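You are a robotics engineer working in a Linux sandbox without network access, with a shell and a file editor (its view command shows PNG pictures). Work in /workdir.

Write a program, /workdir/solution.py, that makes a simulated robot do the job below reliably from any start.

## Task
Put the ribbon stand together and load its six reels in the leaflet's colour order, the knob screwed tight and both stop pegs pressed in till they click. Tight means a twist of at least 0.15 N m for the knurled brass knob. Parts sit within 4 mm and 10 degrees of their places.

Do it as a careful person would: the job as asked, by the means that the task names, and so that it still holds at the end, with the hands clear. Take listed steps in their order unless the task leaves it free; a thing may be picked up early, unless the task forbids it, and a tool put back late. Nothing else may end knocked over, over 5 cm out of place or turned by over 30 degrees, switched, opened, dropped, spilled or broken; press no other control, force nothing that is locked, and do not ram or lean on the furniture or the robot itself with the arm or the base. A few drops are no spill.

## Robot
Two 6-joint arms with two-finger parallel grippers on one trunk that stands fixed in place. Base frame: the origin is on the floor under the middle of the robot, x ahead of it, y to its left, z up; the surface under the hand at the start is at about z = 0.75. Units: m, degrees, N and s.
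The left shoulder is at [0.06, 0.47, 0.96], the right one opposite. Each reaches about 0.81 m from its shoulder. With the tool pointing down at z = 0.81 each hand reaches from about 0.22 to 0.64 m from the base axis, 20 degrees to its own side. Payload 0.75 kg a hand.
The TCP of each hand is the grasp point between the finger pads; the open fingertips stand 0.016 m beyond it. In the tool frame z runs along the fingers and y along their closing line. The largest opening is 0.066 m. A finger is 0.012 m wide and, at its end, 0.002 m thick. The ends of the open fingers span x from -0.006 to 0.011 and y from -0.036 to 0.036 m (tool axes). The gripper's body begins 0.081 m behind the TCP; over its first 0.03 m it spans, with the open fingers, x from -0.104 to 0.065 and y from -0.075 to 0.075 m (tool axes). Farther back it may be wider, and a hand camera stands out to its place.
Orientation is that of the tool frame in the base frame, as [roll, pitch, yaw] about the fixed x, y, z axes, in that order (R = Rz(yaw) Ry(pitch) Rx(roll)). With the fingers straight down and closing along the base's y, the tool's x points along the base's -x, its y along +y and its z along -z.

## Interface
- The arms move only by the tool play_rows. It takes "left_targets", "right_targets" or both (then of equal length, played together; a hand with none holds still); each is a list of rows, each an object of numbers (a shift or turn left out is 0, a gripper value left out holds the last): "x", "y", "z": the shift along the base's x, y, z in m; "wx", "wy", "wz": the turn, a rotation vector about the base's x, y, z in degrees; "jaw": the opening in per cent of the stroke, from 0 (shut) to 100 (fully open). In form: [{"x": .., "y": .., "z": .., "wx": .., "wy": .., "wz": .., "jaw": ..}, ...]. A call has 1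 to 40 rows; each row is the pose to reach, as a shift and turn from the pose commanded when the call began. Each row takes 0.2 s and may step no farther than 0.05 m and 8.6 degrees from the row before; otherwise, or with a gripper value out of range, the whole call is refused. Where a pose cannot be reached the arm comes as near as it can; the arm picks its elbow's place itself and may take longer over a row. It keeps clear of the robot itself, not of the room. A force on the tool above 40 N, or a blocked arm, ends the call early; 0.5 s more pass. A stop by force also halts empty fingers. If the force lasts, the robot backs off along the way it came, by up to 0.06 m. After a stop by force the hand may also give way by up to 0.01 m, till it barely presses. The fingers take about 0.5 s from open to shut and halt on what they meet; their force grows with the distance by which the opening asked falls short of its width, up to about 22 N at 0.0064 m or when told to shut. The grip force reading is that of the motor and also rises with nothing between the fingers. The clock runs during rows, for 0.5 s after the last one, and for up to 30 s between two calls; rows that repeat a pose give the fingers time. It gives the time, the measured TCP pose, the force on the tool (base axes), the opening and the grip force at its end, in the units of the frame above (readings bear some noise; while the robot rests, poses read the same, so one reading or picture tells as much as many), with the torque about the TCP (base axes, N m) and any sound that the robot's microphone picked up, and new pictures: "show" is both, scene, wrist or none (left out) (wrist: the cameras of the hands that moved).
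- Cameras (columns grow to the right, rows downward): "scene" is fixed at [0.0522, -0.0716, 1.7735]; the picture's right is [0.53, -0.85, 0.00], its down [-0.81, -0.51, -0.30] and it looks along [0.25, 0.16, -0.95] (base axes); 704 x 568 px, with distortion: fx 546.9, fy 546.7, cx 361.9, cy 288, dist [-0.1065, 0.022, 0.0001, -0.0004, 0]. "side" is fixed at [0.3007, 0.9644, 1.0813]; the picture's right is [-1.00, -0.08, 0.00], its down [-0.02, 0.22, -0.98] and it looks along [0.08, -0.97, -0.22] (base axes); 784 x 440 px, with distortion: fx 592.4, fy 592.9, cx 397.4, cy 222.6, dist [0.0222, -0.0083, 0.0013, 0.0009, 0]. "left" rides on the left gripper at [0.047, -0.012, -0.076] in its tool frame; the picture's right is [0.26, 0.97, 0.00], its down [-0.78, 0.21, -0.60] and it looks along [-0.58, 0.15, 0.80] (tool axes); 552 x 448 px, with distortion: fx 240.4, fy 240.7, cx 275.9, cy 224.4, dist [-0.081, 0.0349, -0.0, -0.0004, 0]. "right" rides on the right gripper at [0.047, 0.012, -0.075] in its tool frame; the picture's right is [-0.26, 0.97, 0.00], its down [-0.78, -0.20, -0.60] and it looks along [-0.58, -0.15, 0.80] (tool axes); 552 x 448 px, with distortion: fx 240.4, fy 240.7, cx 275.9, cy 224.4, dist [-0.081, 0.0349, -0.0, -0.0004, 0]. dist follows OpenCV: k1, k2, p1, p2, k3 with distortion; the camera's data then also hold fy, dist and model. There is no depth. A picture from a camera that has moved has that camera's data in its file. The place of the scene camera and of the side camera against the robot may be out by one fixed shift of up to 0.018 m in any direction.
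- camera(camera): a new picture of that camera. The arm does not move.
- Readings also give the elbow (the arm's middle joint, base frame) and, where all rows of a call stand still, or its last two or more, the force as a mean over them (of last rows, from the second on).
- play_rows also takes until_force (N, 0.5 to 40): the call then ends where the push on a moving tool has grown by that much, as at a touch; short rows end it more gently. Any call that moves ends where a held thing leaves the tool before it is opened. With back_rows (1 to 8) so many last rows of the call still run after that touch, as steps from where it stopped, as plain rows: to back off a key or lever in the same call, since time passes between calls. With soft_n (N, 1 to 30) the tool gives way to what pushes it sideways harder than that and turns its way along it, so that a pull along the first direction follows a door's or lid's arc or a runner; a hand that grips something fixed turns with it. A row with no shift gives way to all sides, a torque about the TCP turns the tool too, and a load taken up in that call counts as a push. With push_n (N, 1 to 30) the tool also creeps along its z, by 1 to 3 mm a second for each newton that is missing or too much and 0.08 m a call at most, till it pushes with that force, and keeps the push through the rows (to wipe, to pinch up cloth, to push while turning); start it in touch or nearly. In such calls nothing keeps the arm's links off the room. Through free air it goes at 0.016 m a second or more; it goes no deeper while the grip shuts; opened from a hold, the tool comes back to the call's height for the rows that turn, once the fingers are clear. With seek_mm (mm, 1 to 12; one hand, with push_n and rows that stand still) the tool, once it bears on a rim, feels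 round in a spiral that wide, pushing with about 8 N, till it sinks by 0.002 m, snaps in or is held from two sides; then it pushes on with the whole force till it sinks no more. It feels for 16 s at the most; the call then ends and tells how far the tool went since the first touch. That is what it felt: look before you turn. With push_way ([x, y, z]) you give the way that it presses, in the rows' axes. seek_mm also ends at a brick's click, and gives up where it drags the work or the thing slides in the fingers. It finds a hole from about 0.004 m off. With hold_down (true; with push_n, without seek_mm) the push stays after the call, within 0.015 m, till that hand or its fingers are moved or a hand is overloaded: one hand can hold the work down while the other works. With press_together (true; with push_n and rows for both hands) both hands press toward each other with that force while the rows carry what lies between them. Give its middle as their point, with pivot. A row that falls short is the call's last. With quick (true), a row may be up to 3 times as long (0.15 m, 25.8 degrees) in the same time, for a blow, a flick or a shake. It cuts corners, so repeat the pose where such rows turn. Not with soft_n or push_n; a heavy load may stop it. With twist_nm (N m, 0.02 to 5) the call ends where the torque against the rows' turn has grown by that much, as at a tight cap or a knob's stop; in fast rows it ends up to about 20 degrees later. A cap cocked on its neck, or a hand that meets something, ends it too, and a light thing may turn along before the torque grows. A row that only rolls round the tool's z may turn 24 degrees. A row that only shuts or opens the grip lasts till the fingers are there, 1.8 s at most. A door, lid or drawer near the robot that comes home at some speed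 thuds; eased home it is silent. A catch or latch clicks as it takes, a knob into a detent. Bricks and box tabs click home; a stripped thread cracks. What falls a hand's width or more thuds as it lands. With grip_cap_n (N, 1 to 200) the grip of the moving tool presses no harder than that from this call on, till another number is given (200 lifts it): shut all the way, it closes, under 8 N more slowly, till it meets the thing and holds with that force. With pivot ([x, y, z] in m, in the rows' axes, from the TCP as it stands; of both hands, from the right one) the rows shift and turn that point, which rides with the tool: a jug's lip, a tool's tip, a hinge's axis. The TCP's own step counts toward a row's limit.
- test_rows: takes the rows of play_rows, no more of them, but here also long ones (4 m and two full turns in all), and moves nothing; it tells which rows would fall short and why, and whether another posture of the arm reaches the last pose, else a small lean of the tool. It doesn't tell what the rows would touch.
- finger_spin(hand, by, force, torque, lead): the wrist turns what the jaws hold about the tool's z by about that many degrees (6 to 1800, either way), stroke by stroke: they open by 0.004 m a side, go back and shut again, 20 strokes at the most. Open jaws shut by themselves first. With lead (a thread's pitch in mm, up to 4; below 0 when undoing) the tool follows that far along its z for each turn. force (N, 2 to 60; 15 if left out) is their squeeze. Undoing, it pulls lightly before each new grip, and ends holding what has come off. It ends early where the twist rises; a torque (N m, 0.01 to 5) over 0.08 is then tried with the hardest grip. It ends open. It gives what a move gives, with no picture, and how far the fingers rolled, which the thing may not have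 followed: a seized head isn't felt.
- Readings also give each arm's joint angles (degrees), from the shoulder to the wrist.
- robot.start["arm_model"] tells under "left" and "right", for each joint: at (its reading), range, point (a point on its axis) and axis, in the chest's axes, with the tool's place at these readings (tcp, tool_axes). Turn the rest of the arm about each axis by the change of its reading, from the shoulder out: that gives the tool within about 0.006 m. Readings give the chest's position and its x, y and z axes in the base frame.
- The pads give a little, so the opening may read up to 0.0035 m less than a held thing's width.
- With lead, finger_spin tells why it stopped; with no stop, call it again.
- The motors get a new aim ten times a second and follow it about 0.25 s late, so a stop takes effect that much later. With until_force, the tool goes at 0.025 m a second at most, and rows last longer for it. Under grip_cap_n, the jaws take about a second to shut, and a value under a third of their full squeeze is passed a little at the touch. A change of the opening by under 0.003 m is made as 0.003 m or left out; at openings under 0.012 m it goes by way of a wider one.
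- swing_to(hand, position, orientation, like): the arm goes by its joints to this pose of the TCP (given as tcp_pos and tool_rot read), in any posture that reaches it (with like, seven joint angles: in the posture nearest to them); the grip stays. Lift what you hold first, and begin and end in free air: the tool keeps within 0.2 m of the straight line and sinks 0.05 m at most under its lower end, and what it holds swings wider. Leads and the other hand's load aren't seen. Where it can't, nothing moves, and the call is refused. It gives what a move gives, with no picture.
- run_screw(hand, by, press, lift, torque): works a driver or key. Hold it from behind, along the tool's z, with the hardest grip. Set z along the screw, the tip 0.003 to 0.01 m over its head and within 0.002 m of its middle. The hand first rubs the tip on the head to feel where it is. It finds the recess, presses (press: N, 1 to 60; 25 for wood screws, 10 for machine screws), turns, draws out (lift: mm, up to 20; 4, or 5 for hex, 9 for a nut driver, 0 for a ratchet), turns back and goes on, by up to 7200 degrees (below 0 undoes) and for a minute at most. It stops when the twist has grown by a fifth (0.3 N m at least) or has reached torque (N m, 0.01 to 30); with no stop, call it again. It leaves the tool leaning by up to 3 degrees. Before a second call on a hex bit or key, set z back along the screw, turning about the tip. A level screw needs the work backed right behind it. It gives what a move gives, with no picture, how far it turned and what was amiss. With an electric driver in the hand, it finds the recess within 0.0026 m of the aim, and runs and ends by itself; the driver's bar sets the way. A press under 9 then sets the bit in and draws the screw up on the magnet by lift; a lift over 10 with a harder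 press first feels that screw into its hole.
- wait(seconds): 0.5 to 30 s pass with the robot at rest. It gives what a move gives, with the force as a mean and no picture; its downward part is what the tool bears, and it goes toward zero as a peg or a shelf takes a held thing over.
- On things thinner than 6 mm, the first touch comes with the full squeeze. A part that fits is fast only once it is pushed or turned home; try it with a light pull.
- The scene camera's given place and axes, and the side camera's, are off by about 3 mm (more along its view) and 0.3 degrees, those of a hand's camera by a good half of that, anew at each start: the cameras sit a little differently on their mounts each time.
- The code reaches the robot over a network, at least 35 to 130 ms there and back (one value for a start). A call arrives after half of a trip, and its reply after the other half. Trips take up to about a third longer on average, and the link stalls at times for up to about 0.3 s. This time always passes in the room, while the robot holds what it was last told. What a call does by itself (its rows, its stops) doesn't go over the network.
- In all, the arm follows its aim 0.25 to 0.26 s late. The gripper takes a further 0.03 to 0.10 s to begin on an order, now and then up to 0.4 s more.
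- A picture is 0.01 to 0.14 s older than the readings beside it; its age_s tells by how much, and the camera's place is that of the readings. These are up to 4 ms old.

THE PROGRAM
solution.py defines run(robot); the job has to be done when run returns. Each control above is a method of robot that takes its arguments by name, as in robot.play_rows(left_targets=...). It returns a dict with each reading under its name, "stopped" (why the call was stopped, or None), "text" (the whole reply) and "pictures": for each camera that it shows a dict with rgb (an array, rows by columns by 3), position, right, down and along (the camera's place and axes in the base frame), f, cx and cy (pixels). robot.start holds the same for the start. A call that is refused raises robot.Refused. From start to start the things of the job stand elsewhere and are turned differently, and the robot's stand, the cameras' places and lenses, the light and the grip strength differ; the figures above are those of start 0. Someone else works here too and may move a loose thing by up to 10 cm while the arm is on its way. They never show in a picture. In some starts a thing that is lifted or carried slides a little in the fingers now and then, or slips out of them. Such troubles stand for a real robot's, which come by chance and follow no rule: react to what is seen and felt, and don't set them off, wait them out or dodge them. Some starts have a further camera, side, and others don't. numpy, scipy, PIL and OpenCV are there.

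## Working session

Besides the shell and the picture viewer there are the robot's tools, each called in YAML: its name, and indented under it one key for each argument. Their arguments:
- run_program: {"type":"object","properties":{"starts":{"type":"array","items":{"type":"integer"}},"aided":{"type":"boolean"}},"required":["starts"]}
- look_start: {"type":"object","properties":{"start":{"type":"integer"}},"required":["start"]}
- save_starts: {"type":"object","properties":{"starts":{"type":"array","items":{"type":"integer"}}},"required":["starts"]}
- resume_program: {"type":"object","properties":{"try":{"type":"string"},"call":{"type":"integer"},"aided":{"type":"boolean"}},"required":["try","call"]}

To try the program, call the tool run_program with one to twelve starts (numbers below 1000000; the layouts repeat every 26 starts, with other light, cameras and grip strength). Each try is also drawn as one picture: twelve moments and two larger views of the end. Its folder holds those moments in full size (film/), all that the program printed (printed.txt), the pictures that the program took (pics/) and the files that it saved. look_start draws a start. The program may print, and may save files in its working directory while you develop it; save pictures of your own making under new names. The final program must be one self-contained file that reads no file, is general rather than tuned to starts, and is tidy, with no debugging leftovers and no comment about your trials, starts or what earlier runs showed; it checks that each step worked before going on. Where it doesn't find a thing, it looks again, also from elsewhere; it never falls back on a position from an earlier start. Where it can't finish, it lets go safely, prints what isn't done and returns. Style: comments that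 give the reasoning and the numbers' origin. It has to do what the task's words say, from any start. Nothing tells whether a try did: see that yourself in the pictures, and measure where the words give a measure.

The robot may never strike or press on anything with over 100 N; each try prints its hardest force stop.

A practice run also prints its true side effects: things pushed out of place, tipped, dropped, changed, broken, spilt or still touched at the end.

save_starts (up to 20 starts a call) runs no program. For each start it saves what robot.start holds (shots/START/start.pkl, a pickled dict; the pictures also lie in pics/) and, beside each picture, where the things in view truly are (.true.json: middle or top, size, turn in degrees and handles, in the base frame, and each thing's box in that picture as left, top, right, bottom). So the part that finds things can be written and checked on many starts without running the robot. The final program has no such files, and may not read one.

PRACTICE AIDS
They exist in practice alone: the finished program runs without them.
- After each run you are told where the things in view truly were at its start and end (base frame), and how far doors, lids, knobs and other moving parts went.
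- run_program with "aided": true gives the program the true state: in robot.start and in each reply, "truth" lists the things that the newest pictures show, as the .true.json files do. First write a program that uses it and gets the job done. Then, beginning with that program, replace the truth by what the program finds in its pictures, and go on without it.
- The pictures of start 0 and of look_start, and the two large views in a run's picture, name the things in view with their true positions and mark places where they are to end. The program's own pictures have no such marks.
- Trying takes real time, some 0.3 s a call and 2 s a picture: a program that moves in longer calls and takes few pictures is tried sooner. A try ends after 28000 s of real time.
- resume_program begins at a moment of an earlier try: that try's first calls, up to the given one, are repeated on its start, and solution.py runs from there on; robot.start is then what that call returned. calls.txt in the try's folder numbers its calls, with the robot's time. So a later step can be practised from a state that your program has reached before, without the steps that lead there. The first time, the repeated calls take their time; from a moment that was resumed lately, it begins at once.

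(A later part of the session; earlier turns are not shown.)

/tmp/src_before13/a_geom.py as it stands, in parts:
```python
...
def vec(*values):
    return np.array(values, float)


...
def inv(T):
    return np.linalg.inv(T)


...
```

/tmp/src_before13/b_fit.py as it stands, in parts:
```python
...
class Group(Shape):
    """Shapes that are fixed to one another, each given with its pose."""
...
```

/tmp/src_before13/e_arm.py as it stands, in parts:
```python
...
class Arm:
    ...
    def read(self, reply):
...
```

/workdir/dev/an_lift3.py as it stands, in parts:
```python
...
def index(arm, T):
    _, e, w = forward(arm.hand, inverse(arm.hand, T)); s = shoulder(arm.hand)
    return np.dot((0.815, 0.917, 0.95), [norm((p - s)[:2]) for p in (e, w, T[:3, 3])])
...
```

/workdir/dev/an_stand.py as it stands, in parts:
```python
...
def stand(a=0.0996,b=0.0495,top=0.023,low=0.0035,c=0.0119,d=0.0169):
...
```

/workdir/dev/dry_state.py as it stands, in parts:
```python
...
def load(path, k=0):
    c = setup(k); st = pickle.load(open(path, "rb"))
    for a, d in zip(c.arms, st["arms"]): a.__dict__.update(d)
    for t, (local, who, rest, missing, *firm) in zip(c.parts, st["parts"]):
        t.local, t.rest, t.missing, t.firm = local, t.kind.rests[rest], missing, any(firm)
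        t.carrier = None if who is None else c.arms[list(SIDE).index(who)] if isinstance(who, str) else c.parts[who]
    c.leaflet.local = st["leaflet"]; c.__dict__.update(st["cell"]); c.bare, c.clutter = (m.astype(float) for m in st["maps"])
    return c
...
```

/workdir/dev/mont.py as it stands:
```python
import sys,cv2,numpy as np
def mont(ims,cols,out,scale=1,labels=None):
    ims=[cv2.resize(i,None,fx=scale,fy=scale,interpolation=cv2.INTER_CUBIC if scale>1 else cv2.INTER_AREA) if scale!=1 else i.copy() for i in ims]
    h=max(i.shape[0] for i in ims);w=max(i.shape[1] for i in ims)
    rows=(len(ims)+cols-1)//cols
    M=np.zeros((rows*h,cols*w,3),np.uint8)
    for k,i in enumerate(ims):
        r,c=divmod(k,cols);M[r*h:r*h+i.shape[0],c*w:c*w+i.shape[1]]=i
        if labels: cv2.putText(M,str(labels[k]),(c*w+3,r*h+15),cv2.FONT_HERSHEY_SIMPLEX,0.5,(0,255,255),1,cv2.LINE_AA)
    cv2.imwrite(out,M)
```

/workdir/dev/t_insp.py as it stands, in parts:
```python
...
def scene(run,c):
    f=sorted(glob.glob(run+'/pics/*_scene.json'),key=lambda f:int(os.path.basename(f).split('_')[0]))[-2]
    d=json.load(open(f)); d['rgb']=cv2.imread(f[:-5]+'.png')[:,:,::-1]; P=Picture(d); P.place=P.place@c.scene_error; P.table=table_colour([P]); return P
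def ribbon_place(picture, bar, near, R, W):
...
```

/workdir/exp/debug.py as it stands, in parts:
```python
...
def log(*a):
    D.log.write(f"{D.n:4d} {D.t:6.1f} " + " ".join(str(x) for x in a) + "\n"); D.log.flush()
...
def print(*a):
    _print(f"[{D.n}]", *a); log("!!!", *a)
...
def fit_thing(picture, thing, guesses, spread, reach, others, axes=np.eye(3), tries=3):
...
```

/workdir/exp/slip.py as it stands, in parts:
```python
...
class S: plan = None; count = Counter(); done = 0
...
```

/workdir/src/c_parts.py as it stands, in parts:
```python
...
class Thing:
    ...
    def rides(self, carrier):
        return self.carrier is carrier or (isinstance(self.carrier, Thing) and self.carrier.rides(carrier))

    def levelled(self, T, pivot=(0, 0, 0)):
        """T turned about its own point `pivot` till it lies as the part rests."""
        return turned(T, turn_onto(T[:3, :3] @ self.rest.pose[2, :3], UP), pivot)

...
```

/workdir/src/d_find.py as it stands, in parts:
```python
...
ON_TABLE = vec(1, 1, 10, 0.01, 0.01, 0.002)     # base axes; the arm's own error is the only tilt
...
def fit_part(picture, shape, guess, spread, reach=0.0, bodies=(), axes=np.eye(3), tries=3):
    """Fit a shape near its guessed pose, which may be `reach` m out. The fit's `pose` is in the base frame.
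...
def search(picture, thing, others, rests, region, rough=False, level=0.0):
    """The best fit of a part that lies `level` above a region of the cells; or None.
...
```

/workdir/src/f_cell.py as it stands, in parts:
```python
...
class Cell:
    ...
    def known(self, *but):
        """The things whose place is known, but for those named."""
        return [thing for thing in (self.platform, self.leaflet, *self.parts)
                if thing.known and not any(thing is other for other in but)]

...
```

```bash
cd /workdir; cat dev/t_insp.py; echo ------; cat dev/t_insp2.py; sed -n 100,124p src/d_find.py; sed -n 236,373p src/b_fit.py
```

```text
import os; os.chdir('/workdir/dev'); import sys,re; sys.path.insert(0,'.')
s=open('dry_state.py').read(); exec(s[:s.index('if __name__')])
def scene(run,c):
    f=sorted(glob.glob(run+'/pics/*_scene.json'),key=lambda f:int(os.path.basename(f).split('_')[0]))[-2]
    d=json.load(open(f)); d['rgb']=cv2.imread(f[:-5]+'.png')[:,:,::-1]; P=Picture(d); P.place=P.place@c.scene_error; P.table=table_colour([P]); return P
def ribbon_place(picture, bar, near, R, W):
    eye = apply(inv(bar), picture.place[:3, 3])
    x, turn = np.meshgrid(near + np.linspace(-0.02, 0.02, 81), math.atan2(eye[2], eye[1]) + np.linspace(-0.7, 0.7, 15))
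    points = np.stack([x, R * np.cos(turn), R * np.sin(turn) - REEL_SAG], -1)
    tone = tones(picture.sample(picture.soft, picture.project(apply(inv(picture.place) @ bar, points))), picture.table)
    own = np.median(tone[:, 32:49], axis=1, keepdims=True)
    like = np.exp(-0.5 * ((tone - own)[..., :2] ** 2).sum(-1) / (W * np.linalg.norm(own[..., :2], axis=-1) + 0.02) ** 2).mean(0)
    middle = x[0, np.convolve(like - 0.5, np.ones(41), "same").argmax()]
    weights = like * (np.abs(x[0] - middle) < 0.012)
    cols = [likeness(own, c).mean() for c in RIBBONS]
    return weights @ x[0] / weights.sum(), RIBBONS[int(np.argmax(cols))], weights.sum() / 2, max(cols)
if __name__=='__main__':
  data=[]
  for run in sorted(glob.glob('/workdir/runs/04[235]_start*')):
    m=re.search(r'END \[(.*?)\] ',open(run+'/log.txt').read().replace('np.float64(','').replace(')',''))
    if not m: continue
    true=np.array(eval(m.group(1))); c=load(sorted(glob.glob(run+'/ov/state*'))[-1])
    if not all(r.firm for r in c.reels.values()): continue
    P=scene(run,c); fit=fit_thing(P,c.stand,[c.stand.pose],ON_TABLE*(.2,.2,1,1,1,1),0.0,c.known(c.stand)); data.append((run,c,P,fit.pose@c.bar.local,true))
  for R,W,off in ((0.0255,0.3,0),(0.0255,0.2,0),(0.0255,0.45,0),(0.0265,0.3,0),(0.0255,0.3,0.004),(0.0255,0.3,-0.004)):
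    E=[];N=[];bad=0
    for run,c,P,B,true in data:
        o=[ribbon_place(P,B,c.reels[k].local[0,3]+off,R,W) for k in c.order]
        E.append([1000*a[0] for a in o]-true); N.append([(a[2],a[3]) for a in o]); bad+=sum(a[1]!=k for a,k in zip(o,c.order))
    E=np.array(E); print(R,W,off,len(E),E.mean(0).round(1),E.std(0).round(2),np.abs(E).max(0).round(1),'rel',(E-E.mean(1,keepdims=True)).std(0).round(2),'bad',bad,np.min(N,0).T.round(2).tolist())
------
s=open('/workdir/dev/t_insp.py').read(); exec(s[:s.rindex("if __name__=='__main__'")])
data=[]
for run in sorted(glob.glob('/workdir/runs/04[235]_start*')):
    m=re.search(r'END \[(.*?)\] ',open(run+'/log.txt').read().replace('np.float64(','').replace(')',''))
    if not m: continue
    true=np.array(eval(m.group(1))); c=load(sorted(glob.glob(run+'/ov/state*'))[-1])
    if not all(r.firm for r in c.reels.values()): continue
    data.append((run,c,scene(run,c),true))
def A(c,P,k): return fit_thing(P,c.stand,[c.stand.pose],ON_TABLE*(k,k,1,1,1,1),0.0,c.known(c.stand)).pose
def va(c,P): return A(c,P,.2)@c.bar.local
def vb(c,P): return A(c,P,1)@c.bar.local
def vc(c,P):
    keep=c.stand.local; c.stand.put(A(c,P,.2))
    f=fit_thing(P,c.knob,[c.knob.pose],vec(.1,.1,.1,.002,.002,.0005),0.0,c.known(c.knob)); B=shifted(c.bar.pose,(f.pose-c.knob.pose)[:3,3]); c.stand.local=keep; return B
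def vd(c,P):
    keep=c.stand.local; c.stand.put(A(c,P,.2))
    f=fit_part(P,c.bar.shape,c.bar.pose,vec(.1,.1,1,.002,.002,.0005),bodies=[(t.shape,t.pose) for t in c.known(c.bar)]); c.stand.local=keep; return f.pose
def ve(c,P):
    for r in c.reels.values(): r.firm=False
    B=va(c,P)
    for r in c.reels.values(): r.firm=True
    return B
for v in (va,vb,vc,vd,ve):
    E=[]
    for run,c,P,true in data:
        B=v(c,P); E.append([1000*ribbon_place(P,B,c.reels[k].local[0,3],0.0265,0.3)[0] for k in c.order]-true)
    E=np.array(E); print(v.__name__,E.mean(1).round(1),E.std().round(2))
print(np.array([d[3] for d in data]))
        hidden |= thing.shape.hides(apply(inv(thing.pose), picture.place[:3, 3]), apply(inv(thing.pose), points))
    hidden = hidden.reshape(CELLS[::2, ::2].shape[:2]).astype(np.uint8)
    return cv2.resize(hidden, CELLS.shape[1::-1], interpolation=cv2.INTER_NEAREST) > 0


def fit_part(picture, shape, guess, spread, reach=0.0, bodies=(), axes=np.eye(3), tries=3):
    """Fit a shape near its guessed pose, which may be `reach` m out. The fit's `pose` is in the base frame.

    `spread` is given in `axes`; `bodies` are the other things, as (shape, pose).
    """
    X = inv(picture.place) @ guess
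    share = (guess[:3, :3].T @ axes) ** 2
    spread = np.sqrt(np.concatenate([share @ spread[:3] ** 2, share @ spread[3:] ** 2]))
    screens = [(other, inv(picture.place) @ T) for other, T in bodies]
    screens = [(other, Y) for other, Y in screens
               if angle_between(X[:3, 3], Y[:3, 3]) < shape.apparent(X) + other.apparent(Y) + 3.0]
    pixels = min(40.0, reach * picture.f / norm(X[:3, 3]))
    starts = [X] + (slide_search(picture, shape, X, pixels, screens, tries) if pixels > 3 else [])
    reaches = (8, 6, 4, 3, 2, 2) if norm(X[:3, 3]) < picture.f / 1000 else (4, 3, 2, 2)
    fit = max((fit_shape(picture, shape, start, spread, reaches, screens, X) for start in starts),
              key=lambda fit: fit.amount)
    fit.pose = picture.place @ fit.X
    return fit




class Group(Shape):
    """Shapes that are fixed to one another, each given with its pose."""

    def __init__(self, bodies):
        super().__init__()
        self.bodies = bodies
        self.solids = [solid for shape, _ in bodies for solid in shape.solids]
        self.size = max(shape.size + norm(T[:3, 3]) for shape, T in bodies)

    def spans(self, eye, rays):
        spans = np.concatenate([np.array(shape.spans(apply(inv(T), eye), rays @ T[:3, :3]))[:, k > 0:]
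                                for k, (shape, T) in enumerate(self.bodies)], axis=1)
        return spans[0], spans[1]

    def edges(self, eye):
        columns, first = [], 0
        for shape, T in self.bodies:
            points, along, out, step, solid = shape.edges(apply(inv(T), eye))
            points, keep = apply(T, points), np.ones(len(points), bool)
            for other, Y in self.bodies:
                if Y is not T:
                    keep[keep] = ~other.hides(apply(inv(Y), eye), apply(inv(Y), points[keep]))
            solid = np.where(solid < 0, -1, solid + first)
            columns.append([c[keep] for c in (points, along @ T[:3, :3].T, out @ T[:3, :3].T, step, solid)])
            first += len(shape.solids)
        return [np.concatenate(column) for column in zip(*columns)]


def visible_edges(picture, shape, X, screens=()):
    """Edge points of `shape` at pose X (camera axes), with their pixels and outward picture normals.

    `screens` are (shape, pose) pairs of other things that may stand in front or behind.
    """
    points, along, out, step, solid = shape.edges(inv(X)[:3, 3])
    seen = apply(X, points)
    pixels = picture.project(seen)
    keep = (seen[:, 2] > 0.02) & picture.shows(pixels)
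    for other, Y in screens:
        keep[keep] = ~other.hides(inv(Y)[:3, 3], apply(inv(Y), seen[keep]))
    points, along, out, step, solid, pixels = (a[keep] for a in (points, along, out, step, solid, pixels))
    past = apply(X, points + 0.001 * out)
    layers = [(shape, X), *screens]
    stuffs = [stuff for other, _ in layers for stuff in ["table"] + [s.stuff for s in other.solids]]
    behind = np.vstack([other.spans(inv(Y)[:3, 3], past @ Y[:3, :3])[0] for other, Y in layers]).argmin(0)
    for own, other in set(zip(solid[solid >= 0], behind[solid >= 0])):
        step[(solid == own) & (behind == other)] = colour_step(shape.solids[own].stuff, stuffs[other])
    tangent = picture.project(apply(X, points + 1e-4 * along)) - pixels
    stretch = np.linalg.norm(tangent, axis=1) + 1e-9
    normal = tangent[:, ::-1] * (1, -1) / stretch[:, None]
    normal *= np.sign(((picture.project(apply(X, points + 1e-4 * out)) - pixels) * normal).sum(1) + 1e-12)[:, None]
    # Points closer than 3 px share their error, so they count for less; so do edges of unknown colours.
    weight = np.minimum(1.0, stretch * 1e4 * shape.spacing / 3.0) * np.where(step.any(1), 1.0, 0.5)
    return points, pixels, normal, step, weight


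def edge_profiles(picture, pixels, normal, step, offsets):
    """How strongly the expected colour step shows at each offset along each normal."""
    spots = pixels[:, None] + offsets[None, :, None] * normal[:, None]
    side = normal[:, None, ::-1] * (1, -1)
    colours = sum(picture.sample(picture.soft, spots + k * side) for k in (-1, 0, 1)) / 3
    slope = np.gradient(colours, offsets, axis=1)
    response = np.where(step.any(1)[:, None], (slope * step[:, None]).sum(2), 0.6 * np.linalg.norm(slope, axis=2))
    return response * picture.shows(spots), colours.mean(2)


def twist(X, delta):
    """X moved by a turn (rad) and a shift (m) given in its own axes."""
    return X @ pose(cv2.Rodrigues(delta[:3])[0], delta[3:])


class Fit:
    """A fitted pose in the camera's axes, the share of the expected edges that were found, and their amount."""

    def __init__(self, X, share=0.0, amount=0.0):
        self.X, self.share, self.amount = X, share, amount


def fit_shape(picture, shape, X, spread, reaches=(8, 5, 3, 2, 2), screens=(), prior=None):
    """Refine pose X (camera axes) so that the shape's edges lie on the picture's.

    `spread` gives how far the pose may stray from `prior` (X if left out): three turns in
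    degrees and three shifts in m, in the shape's axes. `reaches` are the search widths in px.
    """
    prior = X if prior is None else prior
    stiffness = 1.0 / np.concatenate([np.radians(spread[:3]), spread[3:]]) ** 2
    result = Fit(X)
    for reach in reaches:
        points, pixels, normal, step, weight = visible_edges(picture, shape, X, screens)
        if len(points) < 8:
            return Fit(X)
        offsets = np.arange(-reach - 1, reach + 1.01, 0.5)
        response, light = edge_profiles(picture, pixels, normal, step, offsets)
        contrast = response / (light + 20.0)
        peak = np.zeros(response.shape, bool)
        peak[:, 1:-1] = (response[:, 1:-1] >= response[:, :-2]) & (response[:, 1:-1] > response[:, 2:])
        # A step of 1.5 % of the brightness per px stands clear of the grain.
        merit = np.where(peak & (contrast > 0.015), contrast / (np.abs(contrast) + 0.06), 0.0)
        best = (merit * np.exp(-0.5 * (offsets / (0.8 * reach)) ** 2)).argmax(1).clip(1, len(offsets) - 2)
        rows = np.arange(len(best))
        a, b, c = (response[rows, best + k] for k in (-1, 0, 1))
        found = offsets[best] + 0.25 * np.clip((a - c) / np.minimum(a - 2 * b + c, -1e-6), -1, 1)
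        trust = weight * merit[rows, best]
        goal = (pixels * normal).sum(1) + found
        probes = [twist(X, d) for d in np.eye(6) * 1e-5]
        J = np.column_stack([((picture.project(apply(P, points)) - pixels) * normal).sum(1) / 1e-5 for P in probes])
        for scale in (0.6 * reach, 0.4 * reach, 0.25 * reach):
            miss = goal - (picture.project(apply(X, points)) * normal).sum(1)
            w = trust / (1 + (miss / max(scale, 0.6)) ** 2) ** 2 / 0.5 ** 2
            away = inv(prior) @ X
            away = np.concatenate([cv2.Rodrigues(away[:3, :3])[0][:, 0], away[:3, :3].T @ away[:3, 3]])
            H = J.T @ (J * w[:, None]) + np.diag(stiffness)
            X = twist(X, np.linalg.solve(H, J.T @ (w * miss) - stiffness * away))
        amount = float(weight[(trust > 0) & (np.abs(miss) < 1.0)].sum())
        result = Fit(X, amount / weight.sum(), amount)
    return result


def slide_search(picture, shape, X, reach, screens=(), count=1):
    """Poses near X, turned about the camera, whose edges best meet the picture's within `reach` px."""
    points, pixels, normal, step, weight = visible_edges(picture, shape, X, screens)
    if len(points) < 8:
        return [X]
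    every = slice(None, None, max(1, len(points) // 150))
    seen, normal, step, weight = apply(X, points[every]), normal[every], step[every], weight[every]
    axes = frame(seen.mean(0), (1, 0, 0))
    grid = np.arange(-reach, reach + 0.1, 2.0)
    turns = np.stack(np.meshgrid(grid, grid), -1).reshape(-1, 2) / picture.f
    turns = Rotation.from_rotvec(turns @ axes[:, :2].T).as_matrix()
    spots = picture.project(seen @ turns.transpose(0, 2, 1))
    slope = sum(picture.sample(picture.slopes[k], spots) * normal[:, k, None] for k in (0, 1))
    contrast = np.where(step.any(1), np.maximum((slope * step).sum(2), 0), 0.6 * np.linalg.norm(slope, axis=2))
    score = ((contrast / (contrast + 0.03)) @ weight).reshape(len(grid), -1)
    tops = np.flatnonzero(score == ndimage.maximum_filter(score, 5))
    return [pose(turns[k]) @ X for k in tops[np.argsort(-score.ravel()[tops])][:count]]
```

```bash
cd /workdir/dev; python3 show.py 4 1 auto 055_251:938
```

```text
(no output)
```

View /workdir/v/a.png

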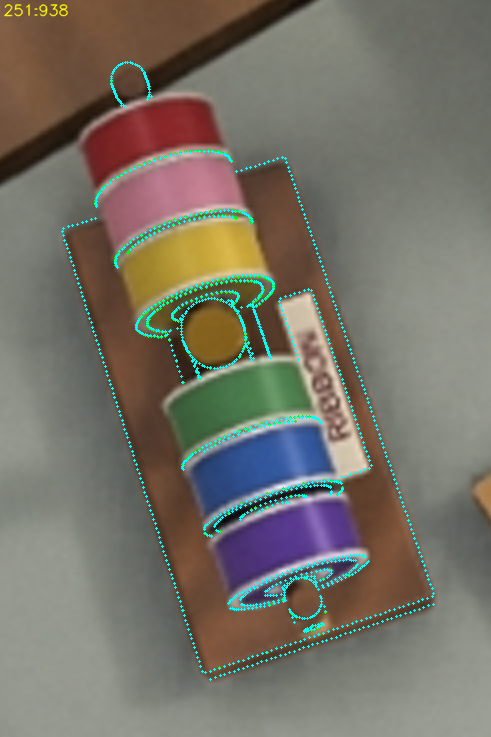

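```bash
cd /workdir; cat dev/lib.py | head -20; cat dev/dry_state.py | head -40; cat > dev/t_insp3.py <<'EOF'
s=open('/workdir/dev/t_insp.py').read(); exec(s[:s.index("def ribbon_place")])
data=[]
for run in sorted(glob.glob('/workdir/runs/04[235]_start*')+glob.glob('/workdir/runs/05[35]_start*')):
    m=re.search(r'END \[(.*?)\] ',open(run+'/log.txt').read().replace('np.float64(','').replace(')',''))
    if not m: continue
    true=np.array(eval(m.group(1))); c=load(sorted(glob.glob(run+'/ov/state*'))[-1])
    if not all(r.firm for r in c.reels.values()): continue
    for k,t in zip(c.order,true): c.reels[k].local[0,3]=t/1000
    data.append((run,c,scene(run,c),true))
def A(c,P,k): return fit_thing(P,c.stand,[c.stand.pose],ON_TABLE*(k,k,1,1,1,1),0.0,c.known(c.stand)).pose
def va(c,P): return A(c,P,.2)@c.bar.local
def free(k,n=1):
  def v(c,P):
    for r in c.reels.values(): r.firm=False
    keep=c.stand.local
    for _ in range(n): S=A(c,P,k); c.stand.local=c.stand.levelled(S)
    c.stand.local=keep
    for r in c.reels.values(): r.firm=True
    return S@c.bar.local
  v.__name__=f'free{k},{n}'; return v
def top(c,P):
    """only the knob, bar and pegs, as one body, with its tilt and height from the stand"""
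    B=free(.2)(c,P); S=B@inv(c.bar.local)
    parts=[c.bar,c.knob]+[p for p in c.pegs if p.carrier is c.bar]
    G=Group([(p.shape,inv(c.bar.pose)@p.pose) for p in parts])
    f=fit_part(P,G,B,vec(.1,.1,.5,.002,.002,.0005),bodies=[(t.shape,S@inv(c.stand.pose)@t.pose if t.rides(c.stand) or t is c.stand else t.pose) for t in c.known(*parts)],axes=B[:3,:3]); return f.pose
print([d[0][-6:] for d in data])
for v in (va,free(.2),free(.2,2),free(.05),free(1),top):
    E=[]
    for run,c,P,true in data:
        B=v(c,P); E.append([1000*(ribbon_place(P,B,c.reels[k]) or np.nan) for k in c.order]-true)
    E=np.array(E); m=np.nanmean(E,1); print(v.__name__,m.round(1),'mean',m.mean().round(2),'sd',m.std().round(2),'all',np.nanstd(E).round(2),np.nanmax(np.abs(E)).round(1),flush=True)
EOF
cd dev; time python3 t_insp3.py
```

```text
import sys,pickle,glob,json,time
sys.path.insert(0,'/workdir/dev')
from mont import mont
for f in sorted(glob.glob('/workdir/src/[a-y]_*.py')): exec(compile(open(f).read(),f,'exec'))
np.set_printoptions(precision=4,suppress=True,linewidth=200)
def overlay(pic,items,zoom=2,box=None):
    im=cv2.resize(pic.rgb.astype(np.uint8)[:,:,::-1],None,fx=zoom,fy=zoom,interpolation=cv2.INTER_CUBIC)
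    allp=[]
    for k,(sh,X) in enumerate(items):
        _,px,n,st,w=visible_edges(pic,sh,X,[i for j,i in enumerate(items) if j!=k])
        allp.append(px)
        for p,s in zip(px,st):
            q=np.rint((p+0.5)*zoom-0.5).astype(int)
            cv2.circle(im,tuple(map(int,q)),1 if zoom>2.5 else 0,(0,255,0) if s.any() else (255,255,0),-1)
    if box=='auto':
        p=np.vstack(allp); 
        if len(p)==0: return im
        lo=np.maximum(p.min(0)-10,0);hi=p.max(0)+10; box=[*lo,*hi]
    if box is not None:
        b=(np.array(box)*zoom).astype(int); im=im[b[1]:b[3],b[0]:b[2]]
src = open("dry.py").read(); exec(src[:src.index("def dry(")])
def load(path, k=0):
    c = setup(k); st = pickle.load(open(path, "rb"))
    for a, d in zip(c.arms, st["arms"]): a.__dict__.update(d)
    for t, (local, who, rest, missing, *firm) in zip(c.parts, st["parts"]):
        t.local, t.rest, t.missing, t.firm = local, t.kind.rests[rest], missing, any(firm)
        t.carrier = None if who is None else c.arms[list(SIDE).index(who)] if isinstance(who, str) else c.parts[who]
    c.leaflet.local = st["leaflet"]; c.__dict__.update(st["cell"]); c.bare, c.clutter = (m.astype(float) for m in st["maps"])
    return c
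def dry_place(c, tag=""):
    p = Planner(c); ways = [BAR_WAY, KNOB_WAY] + END_WAYS; out = [tag]; t0 = time.time()
    for it in range(16):
        S0 = c.stand.pose
        now = p.work_costs(S0[None], ways)[0]
        if now <= 4: break
        g, run, inw = p.stand_run(ways)
        if g is None: out.append(f"NONE {now:.1f}"); break
        if inw:
            t = inw[0]; cc, gg, s = p.lay_down(t, p.grasps(t), None, [Thing("room", LOADED, place=run[-1])], run[1:])
            if gg is None: out.append(f"CANT {t.name[:4]}"); p.failures[t] += 1; continue
            out.append(f"aside {t.name[:4]} {cc:.1f}"); t.put(s); continue
        f = lambda T: f"({T[0,3]*1000:.0f},{T[1,3]*1000:.0f},{bearing(T[:3,0]):.0f})"
        out.append(f"{f(S0)}-{len(run)}>{f(run[-1])} {desc(g)} w{p.work_costs(run[-1:], ways)[0]:.1f} blk{p.gaps(run, c.block).min()*1000:.0f} lf{p.gaps(run, c.leaflet).min()*1000:.0f}")
        c.stand.put(run[-1])
    print(*out, f"{time.time()-t0:.0f}s", sep=" | ", flush=True)
if __name__ == "__main__": dry_place(load(sys.argv[1]))
['tart54', 'tart60', 'tart65', 'tart55', 'tart58', 'tart61', 'tart63', 'tart64', 'tart66', 'tart67', 'tart68', 'tart69', 'tart71', 'tart57', 'tart72', 'tart73', 'tart74', 'tart75', 'art208', 'art209', 'art211', 'art213', 'art215', 'art218', 'art220', 'art222', 'art226', 'art231', 'art232', 'art233', 'art236', 'art238', 'art240', 'art242', 'art243', 'art245', 'art247', 'art249', 'art250', 'art251', 'art253', 'art257']
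va [-0.7  0.7  0.1 -0.4 -0.4  0.5 -0.3 -0.6  0.7 -0.3  0.1  0.1  0.7  0.   0.7  0.2  0.8 -0.5 -0.8  0.2 -0.4 -0.2  0.2 -0.7  0.7 -0.1  0.5 -0.1  0.1  0.6 -0.2 -0.1 -0.3  0.3 -0.4 -0.1 -0.  -0.4 -0.3
 -0.5  0.   0.4] mean -0.0 sd 0.45 all 0.53 1.5
free0.2,1 [-0.7  0.7  0.1 -0.3 -1.   0.5 -0.4  0.3  0.8 -0.5  0.2  0.4  0.5 -0.   1.5  0.2  0.8 -0.5 -0.9  0.1 -0.1  0.7  0.7 -0.3  0.6 -0.1  0.7 -0.1 -0.1 -0.1  0.  -0.3 -0.5  0.4 -0.2  0.2 -0.  -0.1  0.1
 -0.8  0.1  0.2] mean 0.06 sd 0.51 all 0.59 2.6
free0.2,2 [-0.7  0.7  0.1 -0.4 -1.   0.3 -0.4  0.3  0.7 -0.4  0.1  0.4  0.3  0.   1.4  0.1  0.8 -0.5 -0.8  0.1 -0.1  0.3  0.6 -0.3  0.6 -0.1  0.5 -0.2 -0.1 -0.1  0.2 -0.4 -0.3  0.4 -0.3  0.2 -0.   0.   0.1
 -0.7  0.   0.2] mean 0.04 sd 0.46 all 0.56 2.7
free0.05,1 [-0.9  0.8  0.2 -0.7 -1.3  0.6 -0.8  0.1  0.8 -0.9  0.   0.3  0.7 -0.2  1.7  0.1  0.7 -0.5 -0.8 -0.1 -0.   0.6  0.6 -0.4  0.9 -0.2  1.   0.  -0.3  0.1  0.2 -0.2 -0.3  0.6 -0.5  0.1  0.1 -0.3  0.2
 -1.3  0.1  0.3] mean 0.02 sd 0.62 all 0.7 2.9
free1,1 [-0.5  0.6 -0.4  0.1 -0.6  0.4 -0.1  0.5  0.7  0.2  0.5  0.5  0.2  0.4  1.   0.2  1.1 -0.5 -0.9  0.3 -0.1  0.6  1.1 -0.2  0.3  0.4  0.5 -0.2  0.5 -0.3 -0.  -0.4 -0.7  0.2  0.2  0.4 -0.2  0.3  0.1
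 -0.1 -0.2  0.1] mean 0.15 sd 0.46 all 0.54 1.9
top [-0.5  0.7 -0.4 -0.2 -0.6  0.4 -0.3  0.4  0.6  0.2  0.2  0.4  0.1  0.3  0.9  0.2  0.9 -0.2 -0.6  0.2 -0.1  0.3  0.9 -0.4  0.7  0.2  0.4 -0.1  0.  -0.2  0.  -0.4 -0.6  0.3  0.2  0.2 -0.2  0.2 -0.
  0.1 -0.1  0.2] mean 0.11 sd 0.4 all 0.49 2.0
real	0m18.654s
user	0m17.759s
sys	0m0.971s
```

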